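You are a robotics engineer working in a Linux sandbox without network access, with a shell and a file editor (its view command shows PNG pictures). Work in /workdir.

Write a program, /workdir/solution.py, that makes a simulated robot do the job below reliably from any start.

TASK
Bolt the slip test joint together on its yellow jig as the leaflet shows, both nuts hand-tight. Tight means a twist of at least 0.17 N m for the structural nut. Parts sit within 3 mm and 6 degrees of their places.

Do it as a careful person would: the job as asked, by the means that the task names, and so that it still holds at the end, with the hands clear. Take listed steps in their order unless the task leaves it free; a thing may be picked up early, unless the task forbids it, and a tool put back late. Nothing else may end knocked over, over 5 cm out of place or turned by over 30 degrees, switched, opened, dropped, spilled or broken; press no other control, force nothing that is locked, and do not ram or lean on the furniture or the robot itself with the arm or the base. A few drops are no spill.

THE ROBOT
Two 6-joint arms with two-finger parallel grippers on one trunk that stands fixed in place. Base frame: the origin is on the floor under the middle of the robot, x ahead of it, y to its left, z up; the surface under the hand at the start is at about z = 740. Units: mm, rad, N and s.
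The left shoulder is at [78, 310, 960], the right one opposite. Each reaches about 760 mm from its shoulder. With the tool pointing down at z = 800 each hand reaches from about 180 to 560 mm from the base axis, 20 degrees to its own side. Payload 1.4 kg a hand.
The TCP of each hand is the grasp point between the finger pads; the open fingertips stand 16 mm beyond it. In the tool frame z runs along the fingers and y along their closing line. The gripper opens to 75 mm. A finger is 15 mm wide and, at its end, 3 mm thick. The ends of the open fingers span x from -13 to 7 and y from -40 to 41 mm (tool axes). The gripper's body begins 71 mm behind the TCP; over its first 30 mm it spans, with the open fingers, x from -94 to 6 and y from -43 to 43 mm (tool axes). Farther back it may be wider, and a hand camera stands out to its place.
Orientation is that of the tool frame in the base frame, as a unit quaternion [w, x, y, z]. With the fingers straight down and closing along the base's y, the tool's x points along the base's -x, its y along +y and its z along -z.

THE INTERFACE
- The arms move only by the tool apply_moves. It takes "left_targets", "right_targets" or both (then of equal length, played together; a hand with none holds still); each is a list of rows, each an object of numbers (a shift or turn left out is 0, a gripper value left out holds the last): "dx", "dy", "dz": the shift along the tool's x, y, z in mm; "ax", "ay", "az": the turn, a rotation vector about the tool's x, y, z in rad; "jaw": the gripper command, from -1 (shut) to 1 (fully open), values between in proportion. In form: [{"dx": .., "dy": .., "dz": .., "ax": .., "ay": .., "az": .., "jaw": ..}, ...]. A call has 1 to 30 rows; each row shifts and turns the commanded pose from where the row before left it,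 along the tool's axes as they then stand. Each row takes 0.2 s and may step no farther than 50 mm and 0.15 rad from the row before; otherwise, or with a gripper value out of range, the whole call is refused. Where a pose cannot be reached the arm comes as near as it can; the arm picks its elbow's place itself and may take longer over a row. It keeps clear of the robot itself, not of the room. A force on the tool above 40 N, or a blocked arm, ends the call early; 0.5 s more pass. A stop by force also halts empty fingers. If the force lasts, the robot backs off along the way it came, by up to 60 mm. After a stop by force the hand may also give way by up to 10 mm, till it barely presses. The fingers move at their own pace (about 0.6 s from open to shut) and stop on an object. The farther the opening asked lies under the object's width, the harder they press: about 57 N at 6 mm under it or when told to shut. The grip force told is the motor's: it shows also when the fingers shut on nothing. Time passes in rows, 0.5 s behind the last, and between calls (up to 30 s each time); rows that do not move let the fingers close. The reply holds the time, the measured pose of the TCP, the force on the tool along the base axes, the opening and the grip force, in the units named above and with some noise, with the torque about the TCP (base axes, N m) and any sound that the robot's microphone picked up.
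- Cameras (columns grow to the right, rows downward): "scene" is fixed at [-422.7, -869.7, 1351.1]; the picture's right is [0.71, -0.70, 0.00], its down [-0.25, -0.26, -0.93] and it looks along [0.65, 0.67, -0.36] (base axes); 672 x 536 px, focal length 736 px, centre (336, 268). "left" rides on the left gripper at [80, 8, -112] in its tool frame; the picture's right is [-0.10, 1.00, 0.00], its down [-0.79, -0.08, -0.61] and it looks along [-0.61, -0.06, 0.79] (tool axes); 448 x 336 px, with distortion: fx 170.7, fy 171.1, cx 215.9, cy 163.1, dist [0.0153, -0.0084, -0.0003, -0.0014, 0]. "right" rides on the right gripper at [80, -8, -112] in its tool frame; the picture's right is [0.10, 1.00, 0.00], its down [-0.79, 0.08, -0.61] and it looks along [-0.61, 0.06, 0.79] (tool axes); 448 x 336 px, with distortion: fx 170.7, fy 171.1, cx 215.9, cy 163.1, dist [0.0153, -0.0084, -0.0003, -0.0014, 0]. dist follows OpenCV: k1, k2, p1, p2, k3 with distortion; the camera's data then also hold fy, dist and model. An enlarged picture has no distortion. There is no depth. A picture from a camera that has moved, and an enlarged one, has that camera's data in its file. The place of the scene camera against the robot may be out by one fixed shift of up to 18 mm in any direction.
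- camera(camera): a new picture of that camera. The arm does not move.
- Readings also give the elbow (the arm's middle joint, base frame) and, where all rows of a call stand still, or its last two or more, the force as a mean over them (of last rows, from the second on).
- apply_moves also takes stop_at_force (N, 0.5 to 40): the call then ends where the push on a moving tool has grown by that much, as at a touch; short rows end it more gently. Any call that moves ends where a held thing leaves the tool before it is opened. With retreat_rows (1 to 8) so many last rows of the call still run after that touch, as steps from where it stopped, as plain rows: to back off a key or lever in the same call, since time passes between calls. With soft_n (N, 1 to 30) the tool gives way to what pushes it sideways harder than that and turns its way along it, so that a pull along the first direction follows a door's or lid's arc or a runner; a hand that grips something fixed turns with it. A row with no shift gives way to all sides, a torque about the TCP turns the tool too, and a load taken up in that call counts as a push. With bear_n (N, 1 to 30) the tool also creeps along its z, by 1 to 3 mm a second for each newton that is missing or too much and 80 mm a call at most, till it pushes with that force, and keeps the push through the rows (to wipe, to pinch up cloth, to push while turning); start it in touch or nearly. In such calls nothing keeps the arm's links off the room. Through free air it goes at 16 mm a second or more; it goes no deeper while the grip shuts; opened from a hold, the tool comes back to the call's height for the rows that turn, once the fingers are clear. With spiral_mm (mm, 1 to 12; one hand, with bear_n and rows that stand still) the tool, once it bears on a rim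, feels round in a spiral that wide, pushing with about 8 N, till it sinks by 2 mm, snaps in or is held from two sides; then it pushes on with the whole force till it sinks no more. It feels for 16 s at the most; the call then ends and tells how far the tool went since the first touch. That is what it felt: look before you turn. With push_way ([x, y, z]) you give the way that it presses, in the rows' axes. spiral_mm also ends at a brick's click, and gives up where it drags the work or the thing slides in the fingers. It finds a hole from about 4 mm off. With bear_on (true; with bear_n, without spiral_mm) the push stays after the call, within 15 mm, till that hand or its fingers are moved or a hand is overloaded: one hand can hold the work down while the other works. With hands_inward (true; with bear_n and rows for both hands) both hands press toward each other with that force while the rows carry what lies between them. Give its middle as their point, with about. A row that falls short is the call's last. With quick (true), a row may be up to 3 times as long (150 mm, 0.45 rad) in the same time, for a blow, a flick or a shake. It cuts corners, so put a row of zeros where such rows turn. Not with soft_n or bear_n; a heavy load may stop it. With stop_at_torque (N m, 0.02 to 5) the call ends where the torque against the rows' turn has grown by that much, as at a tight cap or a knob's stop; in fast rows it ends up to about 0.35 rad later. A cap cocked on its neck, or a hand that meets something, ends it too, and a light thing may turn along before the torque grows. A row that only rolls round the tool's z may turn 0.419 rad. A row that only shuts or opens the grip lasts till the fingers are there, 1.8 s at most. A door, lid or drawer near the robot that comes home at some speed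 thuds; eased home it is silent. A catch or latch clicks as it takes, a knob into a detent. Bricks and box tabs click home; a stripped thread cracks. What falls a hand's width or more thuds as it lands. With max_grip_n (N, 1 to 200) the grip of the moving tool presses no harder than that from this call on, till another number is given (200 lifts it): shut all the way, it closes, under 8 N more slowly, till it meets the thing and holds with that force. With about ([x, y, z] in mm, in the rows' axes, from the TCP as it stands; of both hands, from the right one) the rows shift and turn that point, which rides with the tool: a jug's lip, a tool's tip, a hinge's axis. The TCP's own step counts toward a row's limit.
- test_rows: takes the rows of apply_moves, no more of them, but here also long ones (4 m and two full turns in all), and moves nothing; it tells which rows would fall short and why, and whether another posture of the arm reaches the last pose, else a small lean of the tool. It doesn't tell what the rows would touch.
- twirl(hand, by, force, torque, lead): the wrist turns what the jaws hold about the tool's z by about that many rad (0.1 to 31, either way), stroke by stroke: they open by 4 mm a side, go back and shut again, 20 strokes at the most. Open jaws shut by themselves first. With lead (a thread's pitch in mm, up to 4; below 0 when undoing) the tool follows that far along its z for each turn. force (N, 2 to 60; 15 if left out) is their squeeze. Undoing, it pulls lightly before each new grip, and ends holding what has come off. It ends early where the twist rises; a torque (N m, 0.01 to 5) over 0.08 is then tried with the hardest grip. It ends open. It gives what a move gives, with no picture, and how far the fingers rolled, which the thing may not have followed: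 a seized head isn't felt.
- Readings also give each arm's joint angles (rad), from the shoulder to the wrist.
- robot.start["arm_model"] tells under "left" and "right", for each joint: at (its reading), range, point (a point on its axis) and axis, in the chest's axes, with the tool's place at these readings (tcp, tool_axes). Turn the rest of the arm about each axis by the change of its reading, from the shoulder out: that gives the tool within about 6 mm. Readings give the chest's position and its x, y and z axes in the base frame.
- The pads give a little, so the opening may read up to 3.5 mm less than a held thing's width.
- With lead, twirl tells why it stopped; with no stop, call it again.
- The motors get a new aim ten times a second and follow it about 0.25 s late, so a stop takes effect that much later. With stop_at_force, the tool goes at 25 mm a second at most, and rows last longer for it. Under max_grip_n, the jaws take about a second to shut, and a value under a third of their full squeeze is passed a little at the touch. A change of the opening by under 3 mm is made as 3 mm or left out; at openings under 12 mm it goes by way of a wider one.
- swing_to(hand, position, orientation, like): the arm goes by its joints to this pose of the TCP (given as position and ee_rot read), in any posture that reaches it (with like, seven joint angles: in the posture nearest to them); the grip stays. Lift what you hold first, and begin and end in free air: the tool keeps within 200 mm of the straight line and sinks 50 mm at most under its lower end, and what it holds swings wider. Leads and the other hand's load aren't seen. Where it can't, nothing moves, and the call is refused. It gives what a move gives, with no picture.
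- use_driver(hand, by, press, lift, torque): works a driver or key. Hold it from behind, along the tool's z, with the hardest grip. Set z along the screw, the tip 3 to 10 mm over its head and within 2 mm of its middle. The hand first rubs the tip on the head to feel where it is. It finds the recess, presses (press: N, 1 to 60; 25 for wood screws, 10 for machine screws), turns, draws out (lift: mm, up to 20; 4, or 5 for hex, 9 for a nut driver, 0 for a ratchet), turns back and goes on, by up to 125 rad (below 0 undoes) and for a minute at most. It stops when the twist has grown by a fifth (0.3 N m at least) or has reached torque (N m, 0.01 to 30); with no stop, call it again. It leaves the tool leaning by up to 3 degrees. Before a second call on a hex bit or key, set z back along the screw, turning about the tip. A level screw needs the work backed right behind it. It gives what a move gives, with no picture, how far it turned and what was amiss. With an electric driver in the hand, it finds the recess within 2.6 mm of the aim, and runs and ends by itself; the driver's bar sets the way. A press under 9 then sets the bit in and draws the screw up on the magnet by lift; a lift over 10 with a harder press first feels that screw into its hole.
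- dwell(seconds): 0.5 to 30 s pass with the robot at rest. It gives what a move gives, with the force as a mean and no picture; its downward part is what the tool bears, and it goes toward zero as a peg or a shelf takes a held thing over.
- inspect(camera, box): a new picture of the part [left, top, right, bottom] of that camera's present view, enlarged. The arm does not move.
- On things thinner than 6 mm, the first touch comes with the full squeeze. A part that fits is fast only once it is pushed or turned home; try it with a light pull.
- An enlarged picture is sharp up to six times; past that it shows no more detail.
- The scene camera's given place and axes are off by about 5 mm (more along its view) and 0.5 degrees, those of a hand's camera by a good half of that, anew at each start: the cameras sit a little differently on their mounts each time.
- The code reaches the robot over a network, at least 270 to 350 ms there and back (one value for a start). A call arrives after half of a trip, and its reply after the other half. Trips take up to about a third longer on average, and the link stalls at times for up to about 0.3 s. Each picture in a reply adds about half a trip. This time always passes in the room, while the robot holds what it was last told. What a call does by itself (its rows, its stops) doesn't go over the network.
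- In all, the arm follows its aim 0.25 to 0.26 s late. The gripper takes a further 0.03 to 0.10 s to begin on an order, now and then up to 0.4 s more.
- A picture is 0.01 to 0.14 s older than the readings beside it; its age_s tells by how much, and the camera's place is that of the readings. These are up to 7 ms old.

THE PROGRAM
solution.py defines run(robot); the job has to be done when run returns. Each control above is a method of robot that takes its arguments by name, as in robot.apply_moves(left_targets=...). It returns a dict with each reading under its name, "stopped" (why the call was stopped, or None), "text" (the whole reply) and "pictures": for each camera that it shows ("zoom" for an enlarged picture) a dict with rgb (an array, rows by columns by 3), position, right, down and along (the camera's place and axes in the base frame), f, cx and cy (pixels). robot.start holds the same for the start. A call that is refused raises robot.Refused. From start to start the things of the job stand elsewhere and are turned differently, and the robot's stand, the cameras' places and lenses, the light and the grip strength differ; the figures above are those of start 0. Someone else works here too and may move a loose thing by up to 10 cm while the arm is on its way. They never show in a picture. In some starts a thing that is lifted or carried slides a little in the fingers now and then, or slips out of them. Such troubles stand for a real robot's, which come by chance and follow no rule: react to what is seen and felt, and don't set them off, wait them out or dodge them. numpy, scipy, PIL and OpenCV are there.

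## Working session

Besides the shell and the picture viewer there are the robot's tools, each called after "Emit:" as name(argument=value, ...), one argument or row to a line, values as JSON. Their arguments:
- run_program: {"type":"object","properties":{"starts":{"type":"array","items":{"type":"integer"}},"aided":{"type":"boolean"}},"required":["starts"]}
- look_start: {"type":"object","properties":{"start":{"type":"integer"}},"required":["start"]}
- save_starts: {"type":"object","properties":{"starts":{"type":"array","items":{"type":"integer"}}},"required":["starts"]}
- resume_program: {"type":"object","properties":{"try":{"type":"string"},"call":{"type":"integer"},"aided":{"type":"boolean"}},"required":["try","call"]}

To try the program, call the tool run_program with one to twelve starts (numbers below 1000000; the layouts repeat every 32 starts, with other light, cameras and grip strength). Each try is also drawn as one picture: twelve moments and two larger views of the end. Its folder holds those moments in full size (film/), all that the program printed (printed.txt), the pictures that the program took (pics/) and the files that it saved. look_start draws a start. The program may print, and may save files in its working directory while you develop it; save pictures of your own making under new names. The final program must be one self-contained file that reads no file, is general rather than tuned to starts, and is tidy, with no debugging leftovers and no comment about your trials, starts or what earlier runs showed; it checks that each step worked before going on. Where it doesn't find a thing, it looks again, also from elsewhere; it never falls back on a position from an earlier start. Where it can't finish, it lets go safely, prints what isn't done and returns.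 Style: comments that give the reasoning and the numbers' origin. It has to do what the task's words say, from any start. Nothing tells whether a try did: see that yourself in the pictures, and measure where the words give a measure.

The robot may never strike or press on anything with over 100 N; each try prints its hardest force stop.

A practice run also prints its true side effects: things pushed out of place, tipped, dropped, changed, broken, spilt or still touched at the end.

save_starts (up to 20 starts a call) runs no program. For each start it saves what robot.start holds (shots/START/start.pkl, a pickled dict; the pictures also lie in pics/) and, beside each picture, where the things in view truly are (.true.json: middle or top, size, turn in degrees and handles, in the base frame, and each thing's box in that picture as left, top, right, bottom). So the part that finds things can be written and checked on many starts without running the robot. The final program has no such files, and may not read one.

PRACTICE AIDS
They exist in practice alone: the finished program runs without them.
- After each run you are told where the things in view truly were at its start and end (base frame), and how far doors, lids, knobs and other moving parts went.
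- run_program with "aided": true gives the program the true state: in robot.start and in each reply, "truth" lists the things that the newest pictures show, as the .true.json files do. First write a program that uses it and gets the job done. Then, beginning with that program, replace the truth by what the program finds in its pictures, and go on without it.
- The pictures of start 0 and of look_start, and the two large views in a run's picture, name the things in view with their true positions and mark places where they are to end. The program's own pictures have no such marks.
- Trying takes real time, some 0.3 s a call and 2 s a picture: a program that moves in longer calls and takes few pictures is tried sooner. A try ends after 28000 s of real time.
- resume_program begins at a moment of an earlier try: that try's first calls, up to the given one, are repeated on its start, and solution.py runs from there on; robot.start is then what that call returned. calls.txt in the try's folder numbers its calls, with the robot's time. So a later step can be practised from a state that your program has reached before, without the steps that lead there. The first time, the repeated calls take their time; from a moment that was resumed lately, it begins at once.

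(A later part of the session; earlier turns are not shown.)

```bash
cd /workdir; ls; wc -l src/*.py; cat build.py; cat ed.py
```

```text
__pycache__
build.py
cal.py
dev.py
ed.py
err.pkl
fing.pkl
lib0.py
meas.py
mont.py
off.py
pics
rec.py
runs
shots
solution.py
src
src_v1
src_v2
start0
t1.py
t10.py
t11.py
t12.py
t2.py
t20.py
t21.py
t22.py
t23.py
t24.py
t25.py
t26.py
t27.py
t28.py
t29.py
t3.py
t30.py
t31.py
t32.py
t33.py
t34.py
t35.py
t36.py
t37.py
t4.py
t40.py
t41.py
t42.py
t43.py
t44.py
t45.py
t46.py
t5.py
t6.py
t7.py
t8.py
t9.py
truth.py
v
x_survey.py
   244 src/a_geom.py
   129 src/b_parts.py
   241 src/c_vision.py
    86 src/d_kin.py
    76 src/e_belief.py
   261 src/f_arm.py
   249 src/g_scene.py
   225 src/h_plan.py
   277 src/i_work.py
   335 src/j_job.py
  2123 total
"""build.py [tail.py ...]: solution.py = src/*.py (+ debugging tails). Lines ending in #dbg are kept only with tails."""
import glob,sys
text=''.join(open(f).read() for f in sorted(glob.glob('/workdir/src/[a-z]_*.py')))
if len(sys.argv)==1: text=''.join(l for l in text.splitlines(True) if not l.rstrip().endswith('#dbg'))
for f in sys.argv[1:]: text+='\n\n'+open(f).read()
compile(text,'solution.py','exec')
open('/workdir/solution.py','w').write(text);print(text.count('\n'),'lines')
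def sub(f,a,b):
    f='/workdir/src/'+f if '/' not in f else f
    s=open(f).read();assert s.count(a)==1,(f,s.count(a),a);open(f,'w').write(s.replace(a,b))
def between(f,a,b,new):
    f='/workdir/src/'+f if '/' not in f else f
    s=open(f).read();i=s.index(a);j=len(s) if b is None else s.index(b,i);open(f,'w').write(s[:i]+new+s[j:])
```

```bash
cd /workdir; cat src/a_geom.py src/b_parts.py
```

```text
from functools import cache

import cv2
import numpy as np
from scipy.linalg import block_diag
from scipy.spatial import ConvexHull
from scipy.spatial.transform import Rotation, Slerp

# ---------------------------------------------------------------------------
# Rigid motions. A pose is a 4 x 4 matrix, lengths are mm, angles rad.
# ---------------------------------------------------------------------------

DEG = np.pi / 180
UP = np.array([0.0, 0.0, 1.0])


def unit(v):
    v = np.asarray(v, float)
    return v / np.maximum(np.linalg.norm(v, axis=-1, keepdims=True), 1e-9)


def rotation(vector):
    return Rotation.from_rotvec(vector).as_matrix()


def rotvec(matrix):
    return Rotation.from_matrix(matrix[:3, :3]).as_rotvec()


def pose(place=(0, 0, 0), turn=None):
    """The pose at a place; the turn is a matrix, or an angle about the vertical."""
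    T = np.eye(4)
    T[:3, 3] = place
    if turn is not None:
        T[:3, :3] = turn if np.ndim(turn) else rotation(UP * turn)
    return T


def inverse(T):
    return pose(-T[:3, :3].T @ T[:3, 3], T[:3, :3].T)


def apply(T, points):
    return np.asarray(points, float) @ T[:3, :3].T + T[:3, 3]


def shifted(T, shift):
    return pose(T[:3, 3] + shift, T[:3, :3])


def twist(step, pivot):
    """The motion that turns by step[3:] about the pivot and then shifts by step[:3]."""
    R = rotation(step[3:])
    return pose(pivot + step[:3] - R @ pivot, R)


def untwist(T, pivot):
    return np.r_[apply(T, pivot) - pivot, rotvec(T)]


def yaw_of(T):
    return np.arctan2(T[1, 0] - T[0, 1], T[0, 0] + T[1, 1])


def lean_of(T):
    return np.arccos(np.clip(T[2, 2], -1, 1))


def wrap(angle, period=2 * np.pi):
    return (angle + period / 2) % period - period / 2


def spread(*sigmas):
    """A covariance from three shifts (mm) and three turns (degrees)."""
    return np.diag((np.array(sigmas, float) * [1, 1, 1, DEG, DEG, DEG]) ** 2 + 1e-12)


# ---------------------------------------------------------------------------
# Shapes: edges to look for in pictures, and convex solids that hide them.
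# ---------------------------------------------------------------------------

def rectangle(length, width, x=0.0, y=0.0):
    return np.array([(1, 1), (-1, 1), (-1, -1), (1, -1)]) * [length / 2, width / 2] + [x, y]


def polygon(sides, across_flats, x=0.0, y=0.0):
    """A regular polygon with a corner on the x axis."""
    angle = np.arange(sides) * 2 * np.pi / sides
    radius = across_flats / 2 / np.cos(np.pi / sides)
    return np.c_[np.cos(angle), np.sin(angle)] * radius + [x, y]


def upright(outline, low, high):
    return np.vstack([np.c_[outline, np.full(len(outline), z)] for z in (low, high)])


def faces_of(corners):
    """The planes (n, d) of a convex body: n . p + d < 0 inside."""
    return np.unique(ConvexHull(corners).equations.round(6), axis=0)


class Shape:
    """Edge samples and solids in a thing's own frame.

    An edge sample is a row of: point, tangent, the normals of the two faces that meet
    there, the radius of its rounding, and its length. A rod's flank has no faces; its
    first normal is zero and its second one holds +1 or -1 for the side.
    """

    def __init__(self, step=1.0):
        self.step = step
        self.edges = np.zeros((0, 14))
        self.solids = []

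    def add_edges(self, points, tangent, first, second, rounding, length):
        columns = [np.broadcast_to(v, points.shape) for v in (points, tangent, first, second)]
        columns.append(np.broadcast_to([rounding, length], (len(points), 2)))
        self.edges = np.vstack([self.edges, np.hstack(columns)])

    def line(self, a, b, first, second, rounding=0.0):
        a, b = np.array(a, float), np.array(b, float)
        length = np.linalg.norm(b - a)
        count = max(1, int(length / self.step))
        points = a + np.outer((np.arange(count) + 0.5) / count, b - a)
        if np.any(first):
            first, second = unit(first), unit(second)
            points -= rounding * (first + second) / (1 + first @ second)
        self.add_edges(points, unit(b - a), first, second, rounding, length / count)

    def circle(self, x, y, z, diameter, first, second):
        """A level circle; the two faces' normals are given as (outward, upward)."""
        count = int(np.pi * diameter / self.step)
        angle = np.arange(count) * 2 * np.pi / count
        out = np.c_[np.cos(angle), np.sin(angle), 0 * angle]
        normals = [unit(out * n[0] + UP * n[1]) for n in (first, second)]
        self.add_edges(out * diameter / 2 + [x, y, z], np.cross(UP, out), *normals, 0.0,
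                       np.pi * diameter / count)

    def rim(self, outline, z, first, second, rounding=0.0):
        """A level polygon; the normals as for a circle."""
        for a, b in zip(outline, np.roll(outline, -1, 0)):
            out = unit([b[1] - a[1], a[0] - b[0], 0])
            self.line([*a, z], [*b, z], out * first[0] + UP * first[1],
                      out * second[0] + UP * second[1], rounding)

    def posts(self, outline, low, high, rounding=0.0, sign=1):
        """The upright edges of a prism, or with sign -1 of a hole."""
        sides = np.roll(outline, -1, 0) - outline
        out = sign * unit(np.c_[sides[:, 1], -sides[:, 0], 0 * sides[:, 0]])
        for i, corner in enumerate(outline):
            self.line([*corner, low], [*corner, high], out[i - 1], out[i], rounding)

    def solid(self, corners, holes=(), skin=0.25):
        """A body that hides what is behind it. It is shrunk so as not to hide its own edges."""
        thinner = np.array([0, 0, 0, skin])
        self.solids.append((np.array(corners, float), faces_of(corners) + thinner,
                            [faces_of(hole) - thinner for hole in holes]))

    def prism(self, outline, low, high, rounding=0.0, holes=()):
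        self.rim(outline, high, (1, 0), (0, 1), rounding)
        self.rim(outline, low, (1, 0), (0, -1), rounding)
        self.posts(outline, low + rounding, high - rounding, rounding)
        self.solid(upright(outline, low, high), holes, 0.25 + 0.5 * rounding)

    def ridge(self, points, faces, rounding):
        """A chain of edges; faces gives for each of them a third point on either face."""
        for a, b, (c, d) in zip(points, points[1:], faces):
            normals = [np.cross(b - a, own - a) for own in (c, d)]
            normals = [-n * np.sign(n @ (other - a)) for n, other in zip(normals, (d, c))]
            self.line(a, b, *normals, rounding)

    def flanks(self, x, y, diameter, low, high):
        for side in (1, -1):
            self.line([x, y, low], [x, y, high], np.zeros(3), np.full(3, side), diameter / 2)

    def rod(self, x, y, diameter, low, high, holes=()):
        self.circle(x, y, high, diameter, (1, 0), (0, 1))
        self.circle(x, y, low, diameter, (1, 0), (0, -1))
        self.flanks(x, y, diameter, low, high)
        self.solid(upright(polygon(16, diameter * 0.98, x, y), low, high), holes)

    def bore(self, x, y, diameter, low, high):
        """Adds a hole's rims, and returns the hole for the solid that has it."""
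        self.circle(x, y, high, diameter, (-1, 0), (0, 1))
        self.circle(x, y, low, diameter, (-1, 0), (0, -1))
        return upright(polygon(16, diameter, x, y), low - 1, high + 1)

    def outline(self, eye):
        """The indices and points of the edge samples that face an eye."""
        P, T, A, B = (self.edges[:, i:i + 3] for i in (0, 3, 6, 9))
        rounding = self.edges[:, 12:13]
        sight = eye - P
        first, second = (A * sight).sum(1) > 0, (B * sight).sum(1) > 0
        flank = ~A.any(1)
        across = np.cross(T, sight)
        distance = np.linalg.norm(across, axis=1, keepdims=True) + 1e-9
        across /= distance
        side = np.where(flank, B[:, 0], np.sign((across * (A + B)).sum(1)))[:, None]
        # A rounded edge shows where the line of sight grazes it, or else at its middle.
        sine = np.minimum(rounding / distance, 0.9)
        grazing = side * across * np.sqrt(1 - sine ** 2) + np.cross(across, T) * sine
        crease = (first & second & ~flank)[:, None]
        points = P + rounding * np.where(crease, unit(A + B), grazing)
        index = np.flatnonzero(first | second | flank)
        return index, points[index]

    def contains(self, points, depth=0.0):
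        """Which of the points lie at least so deep in this shape."""
        inside = np.zeros(len(points), bool)
        for _, faces, holes in self.solids:
            here = (points @ faces[:, :3].T + faces[:, 3]).max(1) < -depth
            for hole in holes:
                here &= (points @ hole[:, :3].T + hole[:, 3]).max(1) > depth
            inside |= here
        return inside

    def hides(self, eye, points):
        """Which of the points lie behind or in this shape, seen from the eye."""
        rays = points - eye
        lengths = np.linalg.norm(rays, axis=1)
        hidden = np.zeros(len(points), bool)
        for corners, faces, holes in self.solids:
            middle = corners.mean(0)
            radius = np.linalg.norm(corners - middle, axis=1).max() + 4
            along = np.clip(rays @ (middle - eye) / lengths, 0, lengths)
            near = np.linalg.norm(eye + rays * (along / lengths)[:, None] - middle, axis=1) < radius
            near = np.flatnonzero(near & ~hidden)
            if len(near):
                enter, leave = pierce(faces, eye, rays[near])
                hit = enter < leave
                for hole in holes:
                    first, last = pierce(hole, eye, rays[near])
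                    hit &= (first > enter) | (last < leave)
                hidden[near] = hit
        return hidden


def pierce(faces, eye, rays):
    """The stretch of each ray, from 0 to 1, that runs inside a convex body."""
    slope = rays @ faces[:, :3].T
    slope[np.abs(slope) < 1e-9] = 1e-9
    meet = -(faces[:, :3] @ eye + faces[:, 3]) / slope
    return (np.maximum(np.where(slope < 0, meet, -np.inf).max(1), 0),
            np.minimum(np.where(slope > 0, meet, np.inf).min(1), 1))

# ---------------------------------------------------------------------------
# The parts. Sizes are those of the M16 set as measured in enlarged pictures.
# Each part's origin is the middle of its underside; long sides run along y.
# ---------------------------------------------------------------------------

PEDESTALS = [(x, y) for x in (-90, -20) for y in (70, 0)]


def jig_shape():
    shape = Shape()
    shape.prism(rectangle(100, 260), 2, 15, 1.2)
    for side in (1, -1):
        outer, mouth, seat = (polygon(6, size, 0, 30 * side) for size in (36.4, 28, 25.1))
        shape.prism(outer, 15, 23.2, holes=[upright(polygon(6, 26, 0, 30 * side), 14, 24)])
        shape.rim(mouth, 23.2, (-1, 0.8), (0, 1))
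        shape.rim(seat, 21.4, (-1, 0), (-1, 0.8))
        shape.rim(seat, 15, (-1, 0), (0, -1))
        shape.prism(rectangle(67.2, 17, 0, 107 * side), 15, 35)
        for x in (29.6, -29.6):
            foot, ridge = rectangle(8, 17, x, 107 * side), rectangle(4, 17, x, 107 * side)
            shape.posts(foot, 35, 40.5)
            shape.rim(ridge, 42.8, (1, 0.5), (0, 1))
            shape.solid(np.vstack([upright(foot, 35, 40.5), upright(ridge, 35, 42.8)]))
    return shape


def bolt_shape():
    shape = Shape(0.5)
    shape.prism(polygon(6, 24), 0, 10, 1.1)
    shape.flanks(0, 0, 15.9, 10, 53.3)
    shape.circle(0, 0, 10, 15.9, (1, 0), (0, -1))
    shape.circle(0, 0, 53.3, 15.9, (1, 0), (1, 1))
    shape.circle(0, 0, 55.3, 12.7, (1, 1), (0, 1))
    shape.solid(np.vstack([upright(polygon(16, 15.6), 10, 53.3), upright(polygon(16, 12.5), 10, 55.3)]))
    return shape


def washer_shape():
    shape = Shape(0.5)
    shape.rod(0, 0, 30, 0, 4, [shape.bore(0, 0, 16.7, 0, 4)])
    return shape


def nut_shape():
    shape = Shape(0.5)
    shape.prism(polygon(6, 24), 0, 13, 0.7, [shape.bore(0, 0, 16.8, 0, 13)])
    return shape


def plate_shape(length, thickness, holes):
    shape = Shape(0.7)
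    shape.prism(rectangle(50, length), 0, thickness, 0, [shape.bore(0, y, 18.5, 0, thickness) for y in holes])
    return shape


def rack_shape():
    shape = Shape(1.5)
    shape.prism(rectangle(300, 170), 0, 7.8, 1)
    for y in (36, -36):
        shape.solid(upright(rectangle(279, 10, 0, y), 7.8, 18))
    return shape


def tray_shape():
    shape = Shape(1.0)
    shape.prism(rectangle(220, 190), 0, 7.8, 1)
    for x, y in PEDESTALS:
        shape.rod(x, y, 22.7, 7.8, 18)
    return shape


# Cross-sections of a finger in tool axes, from its tip up: z, the x of its front and back edge, and
# how far its inner and outer face lie beyond half the opening. The tips meet first.
FINGER = np.array([(16, 6.5, -7.5, 0, 3), (-11, 6.5, -33, 1.6, 7.7), (-42, 6.5, -62, 3.5, 20.5),
                   (-71, 6.5, -105, 5, 26)])


def finger_rings(opening, side):
    return np.array([[(x, side * (opening / 2 + y), z)
                      for x, y in ((front, inner), (front, outer), (back, outer), (back, inner))]
                     for z, front, back, inner, outer in FINGER])


def fingers_shape(opening):
    shape = Shape(0.5)
    for side in (1, -1):
        rings = finger_rings(opening, side)
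        for k in range(4):
            shape.ridge(rings[:3, k], [(ring[k - 1], ring[k - 3]) for ring in rings[:2]], 0.75)
            shape.ridge(rings[0, [k - 1, k]], [(rings[1, k], rings[0, k - 3])], 0.75)
        for low, high in zip(rings, rings[1:]):
            shape.solid(np.vstack([low, high]), skin=0.6)
    return shape


def fingers_cover(opening):
    """The fingers as something that only hides; swollen, lest their edges pass for a part's."""
    shape = Shape()
    for side in (1, -1):
        rings = finger_rings(opening, side)
        for low, high in zip(rings, rings[1:]):
            shape.solid(np.vstack([low, high]), skin=-0.5)
    shape.solid(upright(rectangle(100, 86, -44), -101, -71))
    return shape


def tub_shape():
    """A laundry tub by its foot and inner rim, with room over its middle for what is heaped in it."""
    shape = Shape(2.0)
    shape.rim(rectangle(280, 200), 0, (1, 0), (0, -1))
    shape.rim(rectangle(284, 202), 81, (1, 0), (0, 1))
    shape.solid(upright(rectangle(290, 210), 0, 81), skin=12.0)
    shape.solid(upright(rectangle(240, 140), 0, 150), skin=30.0)
    return shape


def leaflet_shape():
    """A card that leans away from the robot; its origin is the middle of its foot."""
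    shape = Shape(2.0)
    up, left = np.array([np.sin(26 * DEG), 0, np.cos(26 * DEG)]), np.array([0, 210.0, 0])
    face = np.cross(up, unit(left))
    shape.line(-left, left, face, -up)
    for side in (left, -left):
        shape.line(side, side + 280 * up, face, side)
    for low in range(0, 280, 20):
        shape.solid([side + mark * up - depth * face
                     for side in (left, -left) for mark in (low, low + 20) for depth in (0, 3)])
    return shape
```

```bash
cd /workdir; cat src/c_vision.py src/d_kin.py src/e_belief.py
```

```text
# ---------------------------------------------------------------------------
# Pictures, and fitting shapes to their edges.
# ---------------------------------------------------------------------------

BINS = 8  # edge directions that are told apart in the coarse search
# Shares of a shape's edges that must show: to follow a thing, and to believe in a new one.
GOOD_FIT, SURE_FIT = 0.45, 0.6


class View:
    """A picture without distortion, with its camera's pose as the arm reads it."""

    def __init__(self, picture):
        axes = np.column_stack([picture[key] for key in ("right", "down", "along")])
        self.camera = pose(picture["position"], Rotation.from_matrix(axes).as_matrix())
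        self.focal = np.array([picture["f"], picture.get("fy", picture["f"])], float)
        self.centre = np.array([picture["cx"], picture["cy"]], float) - 0.5
        rgb = np.ascontiguousarray(picture["rgb"], np.uint8)
        self.size = np.array(rgb.shape[1::-1])
        valid = np.ones(rgb.shape[:2], np.uint8)
        if "dist" in picture:
            K = np.array([[self.focal[0], 0, self.centre[0]], [0, self.focal[1], self.centre[1]], [0, 0, 1]])
            maps = cv2.initUndistortRectifyMap(K, np.array(picture["dist"], float), None, K,
                                               tuple(map(int, self.size)), cv2.CV_32FC1)
            rgb = cv2.remap(rgb, *maps, cv2.INTER_CUBIC, borderMode=cv2.BORDER_REPLICATE)
            valid = cv2.remap(valid, *maps, cv2.INTER_NEAREST)
        else:
            # An enlarged picture is padded with black where the box has other proportions.
            valid[~rgb.any((1, 2))] = 0
            valid[:, ~rgb.any((0, 2))] = 0
        self.valid = cv2.erode(valid, np.ones((9, 9), np.uint8), borderValue=0) > 0
        self.rgb = rgb
        # The power lifts the faint edges on black parts toward those on bright ones.
        tone = cv2.GaussianBlur(255 * (rgb.astype(np.float32) / 255 + 0.03) ** 0.7, (0, 0), 0.7)
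        self.slopes = [cv2.Scharr(tone, cv2.CV_32F, *order, scale=1 / 32) for order in ((1, 0), (0, 1))]
        steep = np.sqrt((self.slopes[0] ** 2 + self.slopes[1] ** 2).mean(2))
        # Most of a picture is flat, so its gentler slopes tell the grain.
        self.faint = 0.7 + 2.2 * np.percentile(steep[self.valid], 35)
        self.gaps, self.evidence = None, {}

    def pixels(self, points):
        """Pixel places and depths of points in the base frame."""
        local = (points - self.camera[:3, 3]) @ self.camera[:3, :3]
        depth = np.maximum(local[..., 2:], 1e-3)
        return local[..., :2] / depth * self.focal + self.centre, local[..., 2]

    def rays(self, pixels):
        flat = (np.asarray(pixels, float) - self.centre) / self.focal
        return np.concatenate([flat, np.ones(flat.shape[:-1] + (1,))], -1) @ self.camera[:3, :3].T

    def cells(self, pixels):
        """Row and column of the nearest pixel, and whether that is a part of the picture."""
        column = np.clip(pixels[..., 0] + 0.5, 0, self.size[0] - 1).astype(int)
        row = np.clip(pixels[..., 1] + 0.5, 0, self.size[1] - 1).astype(int)
        return row, column, self.valid[row, column]

    def share(self, mask, points):
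        """The share of some points that fall on a mask's pixels."""
        row, column, valid = self.cells(self.pixels(points)[0])
        return (mask[row, column] & valid).mean(-1)

    def edge_gaps(self):
        """For each direction and pixel, how far off the next edge of that direction is."""
        if self.gaps is None:
            gx, gy = self.slopes
            xx, yy, xy = (gx * gx).mean(2), (gy * gy).mean(2), (gx * gy).mean(2)
            angle = 0.5 * np.arctan2(2 * xy, xx - yy)
            steep = np.sqrt(xx + yy)
            dx, dy = (np.int16(30 * steep * part) for part in (np.cos(angle), np.sin(angle)))
            edges = (cv2.Canny(dx, dy, 30 * self.faint, 60 * self.faint, L2gradient=True) > 0) & self.valid
            self.gaps = np.array([
                cv2.distanceTransform(np.uint8(~(edges & (np.abs(wrap(angle - k * np.pi / BINS, np.pi)) < 0.36))),
                                      cv2.DIST_L2, 3) for k in range(BINS)])
        return self.gaps

    def edge_evidence(self, blur):
        """Nearness to an edge of each direction, less what is usual round there: clutter counts nothing."""
        blur = round(2 * blur) / 2
        if blur not in self.evidence:
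            near = np.exp(-0.5 * (self.edge_gaps() / blur) ** 2)
            usual = np.array([cv2.blur(layer, (int(20 * blur),) * 2) for layer in near])
            self.evidence[blur] = np.float32((near - usual) * self.valid)
        return self.evidence[blur]

    def edges_across(self, pixels, normals, reach):
        """Places (px along each normal) and strengths of the edges within reach of some pixels."""
        steps = np.arange(-np.ceil(reach) - 1, np.ceil(reach) + 1.1, 0.5)
        tangents = normals[:, ::-1] * [-1, 1]
        gx = gy = 0
        for aside in (-1.0, 1.0):
            where = np.float32((pixels + aside * tangents)[:, None] + steps[:, None] * normals[:, None])
            gx, gy = (total + cv2.remap(slope, where, None, cv2.INTER_CUBIC, borderMode=cv2.BORDER_REPLICATE) / 2
                      for total, slope in zip((gx, gy), self.slopes))
        across = ((gx * normals[:, :1, None] + gy * normals[:, 1:, None]) ** 2).mean(2)
        steep = np.sqrt(across)
        before, here, after = steep[:, :-2], steep[:, 1:-1], steep[:, 2:]
        peak = (here > before) & (here >= after)
        places = steps[1:-1] + peak * 0.25 * (before - after) / np.minimum(before - 2 * here + after, -1e-6)
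        aligned = (across / ((gx ** 2 + gy ** 2).mean(2) + 1e-6))[:, 1:-1]
        return places, peak * here * aligned ** 4


class Contour:
    """Those edge samples of some placed shapes that a view can see, a few pixels apart."""

    def __init__(self, view, bodies, cover=(), limit=700):
        self.view = view
        eye = view.camera[:3, 3]
        parts = []
        for shape, T in bodies:
            index, points = shape.outline(apply(inverse(T), eye))
            along = shape.edges[index, 3:6] * shape.edges[index, 13:]
            parts.append(np.c_[apply(T, points), along @ T[:3, :3].T])
        rows = np.vstack(parts)
        pixels, depth = view.pixels(rows[:, :3])
        inside = view.cells(pixels)[2] & (depth > 15)
        rows, pixels = rows[inside], pixels[inside]
        lengths = np.linalg.norm(view.pixels(rows[:, :3] + rows[:, 3:6])[0] - pixels, axis=1)
        spacing = max(2.5, lengths.sum() / limit)
        chosen = np.diff(np.cumsum(np.minimum(lengths / spacing, 1)) // 1, prepend=0) > 0
        rows = rows[chosen]
        for shape, T in list(cover) + list(bodies):
            back = inverse(T)
            rows = rows[~shape.hides(apply(back, eye), apply(back, rows[:, :3]))]
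        self.points, self.along = rows[:, :3], rows[:, 3:]
        pixels = view.pixels(self.points)[0]
        self.normals = unit(view.pixels(self.points + self.along)[0] - pixels)[:, ::-1] * [1, -1]

    def __len__(self):
        return len(self.points)

    def coarse_scores(self, turns, shifts, blur):
        """For many trial motions, how many samples then lie within about blur px of a fitting edge."""
        gaps = self.view.edge_gaps()
        points = self.points @ turns.transpose(0, 2, 1) + shifts[:, None]
        pixels = self.view.pixels(points)[0]
        along = self.view.pixels(points + self.along @ turns.transpose(0, 2, 1))[0] - pixels
        direction = np.round(np.arctan2(-along[..., 0], along[..., 1]) * BINS / np.pi).astype(int) % BINS
        row, column, valid = self.view.cells(pixels)
        return np.where(valid, np.exp(-0.5 * (gaps[direction, row, column] / blur) ** 2), 0.25).sum(1)

    def shift_scores(self, shifts, blur):
        """For many shifts, the mean evidence of edges under the samples."""
        direction = np.round(np.arctan2(self.normals[:, 1], self.normals[:, 0]) * BINS / np.pi).astype(int) % BINS
        row, column, _ = self.view.cells(self.view.pixels(self.points + shifts[:, None])[0])
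        return self.view.edge_evidence(blur)[direction, row, column].mean(1)

    def pull(self, motion, pivot, blur):
        """How each sample's pixel moves with the pose, how far off its edge is, and the trust in that."""
        view = self.view
        points = apply(motion, self.points)
        pixels, depth = view.pixels(points)
        places, strength = view.edges_across(pixels, self.normals, 2.5 * blur + 0.5)
        near = np.exp(-0.5 * (places / blur) ** 2)
        clear = strength ** 2 / (strength ** 2 + view.faint ** 2)
        share = near * clear * np.sqrt(strength)
        best = (np.arange(len(places)), share.argmax(1))
        # Beside a far stronger edge, a weak one is mostly the halo that sharpening leaves.
        trust = (near * clear)[best] * np.minimum(1, 3 * strength[best] / (strength.max(1) + 1e-6))
        flat = (pixels - view.centre) / view.focal
        scaled = self.normals * view.focal
        by_shift = (np.c_[scaled, -(scaled * flat).sum(1)] / depth[:, None]) @ view.camera[:3, :3].T
        return np.c_[by_shift, np.cross(points - pivot, by_shift)], places[best], trust * view.cells(pixels)[2]


class Fit:
    """The motion that lays shapes on their edges, its covariance, and how well they then fit."""

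    def __init__(self, motion, covariance, trust, surprise):
        self.motion, self.covariance = motion, covariance
        self.count = len(trust)
        self.quality = trust.mean() if self.count >= 8 else 0.0
        self.merit = self.quality - 0.004 * surprise


def moved(bodies, motion):
    return [(shape, motion @ T) for shape, T in bodies]


def hunt(views, bodies, cover, pivot, prior, tries=500):
    """A few promising motions within the prior, by random search that narrows round the best."""
    random = np.random.default_rng(0)
    contours = [c for c in (Contour(view, bodies, cover, 260) for view in views) if len(c)]
    if not contours:
        return []
    root = np.linalg.cholesky(prior)
    J = np.vstack([c.pull(np.eye(4), pivot, 0.5)[0] for c in contours]) @ root
    scatter = np.sqrt((J ** 2).sum(1).mean())
    if scatter < 1.5:
        return []
    count = sum(map(len, contours))
    # Directions that hardly show in the pictures may be searched in longer steps.
    values, vectors = np.linalg.eigh(J.T @ J / len(J))
    trials = random.normal(size=(3 * tries, 6)) * 1.3
    for blur in np.geomspace(max(scatter / 3, 1.5), 1.2, 5):
        steps = trials @ root.T
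        turns = rotation(steps[:, 3:])
        shifts = pivot + steps[:, :3] - turns @ pivot
        score = sum(c.coarse_scores(turns, shifts, blur) for c in contours) / count
        score -= 0.004 * (trials ** 2).sum(1)
        best = []
        for i in np.argsort(-score)[:120]:
            if all(np.sqrt((((trials[i] - b) @ vectors) ** 2) @ values) > blur for b in best):
                best.append(trials[i])
                if len(best) == 8:
                    break
        stride = np.minimum(0.5 * blur / np.sqrt(np.maximum(values, 1e-9)), 0.6)
        children = np.repeat(best, tries // len(best), 0)
        trials = np.vstack([best, children + random.normal(size=children.shape) * stride @ vectors.T])
    return [twist(root @ b, pivot) for b in best[:3]]


def settle(views, bodies, cover, pivot, prior, motion, blurs):
    """Gauss-Newton on the distances to the nearest edges, within an ever narrower band."""
    stiffness = np.linalg.inv(prior)
    information, trust = stiffness, np.zeros(0)
    for band in blurs:
        contours = [c for c in (Contour(view, moved(bodies, motion), cover) for view in views) if len(c)]
        if not contours:
            break
        extra = np.eye(4)
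        for blur in band:
            centre = apply(extra @ motion, pivot)
            J, off, trust = map(np.concatenate, zip(*(c.pull(extra, centre, blur) for c in contours)))
            # Neighbouring samples err together, so each counts as if good to 1.5 px only.
            weight = trust / max(1.5, blur) ** 2
            information = J.T @ (J * weight[:, None]) + stiffness
            step = np.linalg.solve(information, J.T @ (weight * off) - stiffness @ untwist(extra @ motion, pivot))
            extra = twist(step, centre) @ extra
        motion = extra @ motion
    step = untwist(motion, pivot)
    return Fit(motion, np.linalg.inv(information), trust, step @ stiffness @ step)


def fit(views, bodies, cover, pivot, prior):
    """Moves the bodies together, about the pivot and within the prior, onto their edges."""
    starts = [np.eye(4)] + hunt(views, bodies, cover, pivot, prior)
    rough = max((settle(views, bodies, cover, pivot, prior, motion, [(3, 2.5, 2, 1.5, 1.2)]) for motion in starts),
                key=lambda result: result.merit)
    return settle(views, bodies, cover, pivot, prior, rough.motion, [(1.5, 1.2, 1.0, 1.0)])

# ---------------------------------------------------------------------------
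# Kinematics in closed form. All functions here also take stacks of poses.
# ---------------------------------------------------------------------------

# Link sizes, from the points and axes of robot.start["arm_model"].
SHOULDER, UPPER_ARM, FOREARM, WRIST = 20.0, 264.0, 252.2, 73.9
STRAIGHT_ELBOW = 0.240
TCP_FROM_WRIST = np.array([44.0, 0.0, 166.4])
DOWN = np.diag([-1.0, 1.0, -1.0])


def about(axis, angle):
    angle = np.asarray(angle, float)
    return rotation(angle.reshape(-1, 1) * np.eye(3)[axis]).reshape(angle.shape + (3, 3))


def poses(places, turns):
    T = np.zeros(np.broadcast_shapes(np.shape(places)[:-1], turns.shape[:-2]) + (4, 4))
    T[..., :3, :3], T[..., :3, 3], T[..., 3, 3] = turns, places, 1
    return T


def hand_turn(heading, tilt):
    """Fingers that close level and point toward a heading, tilted up from straight down.

    With a positive tilt the camera is below the hand, with a negative one above it.
    """
    return about(2, heading) @ about(1, -np.asarray(tilt, float)) @ DOWN


class Chain:
    def __init__(self, start, side):
        model = start["arm_model"][side]
        self.base = np.array(start["chest position"]) + [*model["point"][0][:2], model["point"][1][2]]
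        # The model lists a third joint that this arm lacks. The right arm counts some joints
        # the other way round, but their ranges are symmetric where it matters.
        self.limits = np.delete(np.array(model["range"], float), 2, 0)

    def forward(self, q):
        """The tool's pose, and for each joint a point on its axis and that axis."""
        q = np.moveaxis(np.asarray(q, float), -1, 0)
        plane = about(2, -q[0])
        out, side, up = (plane[..., k] for k in range(3))
        pitch = q[1] + q[2] + q[3]
        points = [self.base + 0 * out, self.base + SHOULDER * out]
        for length, angle in ((UPPER_ARM, q[1]), (FOREARM, q[1] + q[2] - STRAIGHT_ELBOW), (WRIST, pitch)):
            points.append(points[-1] + length * (np.sin(angle)[..., None] * out + np.cos(angle)[..., None] * up))
        wrist = plane @ about(1, pitch - np.pi)
        R = wrist @ about(0, q[4] - np.pi / 2) @ about(2, q[5]) @ DOWN
        axes = [-up, side, side, side, wrist[..., 0], -R[..., 2]]
        return poses(points[-1] + R @ TCP_FROM_WRIST, R), np.stack(points + points[-1:], -2), np.stack(axes, -2)

    def joints(self, T, offsets=0.0):
        """The joint angles of a tool pose, and their least margin (rad).

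        A nearly straight arm is unsteady, so spare reach counts by its square, with 42 mm as 1 rad.
        """
        R = T[..., :3, :3]
        x, y, z = np.moveaxis(T[..., :3, 3] - R @ TCP_FROM_WRIST - self.base, -1, 0)
        heading = np.arctan2(y, x)
        M = about(2, -heading) @ R @ DOWN
        pitch = np.arctan2(M[..., 0, 2], M[..., 2, 2]) + np.pi
        out, up = np.hypot(x, y) - SHOULDER - WRIST * np.sin(pitch), z - WRIST * np.cos(pitch)
        cosine = (out ** 2 + up ** 2 - UPPER_ARM ** 2 - FOREARM ** 2) / (2 * UPPER_ARM * FOREARM)
        bend = np.arccos(np.clip(cosine, -1, 1))
        lift = np.arctan2(out, up) - np.arctan2(FOREARM * np.sin(bend), UPPER_ARM + FOREARM * np.cos(bend))
        q = np.stack([-heading, lift, bend + STRAIGHT_ELBOW, wrap(pitch - lift - bend - STRAIGHT_ELBOW),
                      np.pi / 2 - np.arcsin(np.clip(M[..., 1, 2], -1, 1)),
                      np.arctan2(M[..., 1, 0], M[..., 1, 1])], -1)
        margin = np.minimum(q - offsets - self.limits[:, 0], self.limits[:, 1] - q + offsets).min(-1)
        return q, np.minimum(margin, (np.maximum(UPPER_ARM + FOREARM - np.hypot(out, up), 0) / 42) ** 2)

    def jacobian(self, q):
        T, points, axes = self.forward(q)
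        return np.c_[np.cross(axes, T[:3, 3] - points), axes].T

    def weight_torques(self, q, load=0.0):
        """N m on each joint from the links, taken as point masses of a light arm, and a load (kg)."""
        T, points, axes = self.forward(q)
        places = np.array([(points[1] + points[2]) / 2, (points[2] + points[3]) / 2, points[4],
                           apply(T, [-30, 0, -100]), T[:3, 3]])
        weights = 9.81e-3 * np.array([1.0, 1.0, 0.45, 0.8, load])
        borne = np.arange(6)[:, None] <= [1, 2, 3, 5, 5]
        levers = ((places - points[:, None]) * (borne * weights)[..., None]).sum(1)
        return (np.cross(levers, -UP) * axes).sum(1)

# ---------------------------------------------------------------------------
# One Kalman filter holds the errors of both arms and the places of all things.
# A picture tells where a thing is against a camera, and so corrects both.
# ---------------------------------------------------------------------------

class Belief:
    def __init__(self):
        self.mean, self.covariance = np.zeros(0), np.zeros((0, 0))

    def add(self, covariance):
        """Takes in new unknowns, and returns their place in the state."""
        start = len(self.mean)
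        self.mean = np.r_[self.mean, np.zeros(len(covariance))]
        self.covariance = block_diag(self.covariance, covariance)
        return slice(start, len(self.mean))

    def fade(self, block, keep, fresh):
        """Keeps a share of what is known of some unknowns, and adds a fresh doubt."""
        self.mean[block] *= keep
        self.covariance[block] *= keep
        self.covariance[:, block] *= keep
        self.covariance[block, block] += fresh

    def learn(self, H, prior, step, posterior):
        """Takes in that H @ state, of which prior was the covariance, has turned out step off."""
        gain = np.linalg.solve(prior, H @ self.covariance).T
        self.mean += gain @ step
        self.covariance -= gain @ (prior - posterior) @ gain.T


def lever(offset):
    """Restates a twist about a pivot that lies at an offset from its own."""
    return np.block([[np.eye(3), np.cross(np.eye(3), offset).T], [np.zeros((3, 3)), np.eye(3)]])


class Thing:
    """A part or fixture. A part that is fitted on the jig goes along with that."""

    def __init__(self, belief):
        self.belief = belief
        self.block = belief.add(np.eye(6))
        self.kind = self.origin = self.base = None

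    def put(self, T, doubt, base=None):
        self.base = base
        self.origin = inverse(base.pose) @ T if base else T
        self.belief.fade(self.block, 0, doubt)

    def loosen(self, doubt):
        self.belief.fade(self.block, 1, doubt)

    @property
    def pose(self):
        T = self.base.pose @ self.origin if self.base else self.origin
        return twist(self.belief.mean[self.block], T[:3, 3]) @ T

    @property
    def body(self):
        return self.kind.shape, self.pose

    @property
    def corners(self):
        return apply(self.pose, self.kind.corners)

    @property
    def middle(self):
        return apply(self.pose, self.kind.middle)

    def sensitivity(self):
        """How the pose, as a twist about its origin, depends on the filter's state."""
        H = np.zeros((6, len(self.belief.mean)))
        H[:, self.block] = np.eye(6)
        if self.base:
            H[:, self.base.block] = lever(self.pose[:3, 3] - self.base.pose[:3, 3])
        return H
```

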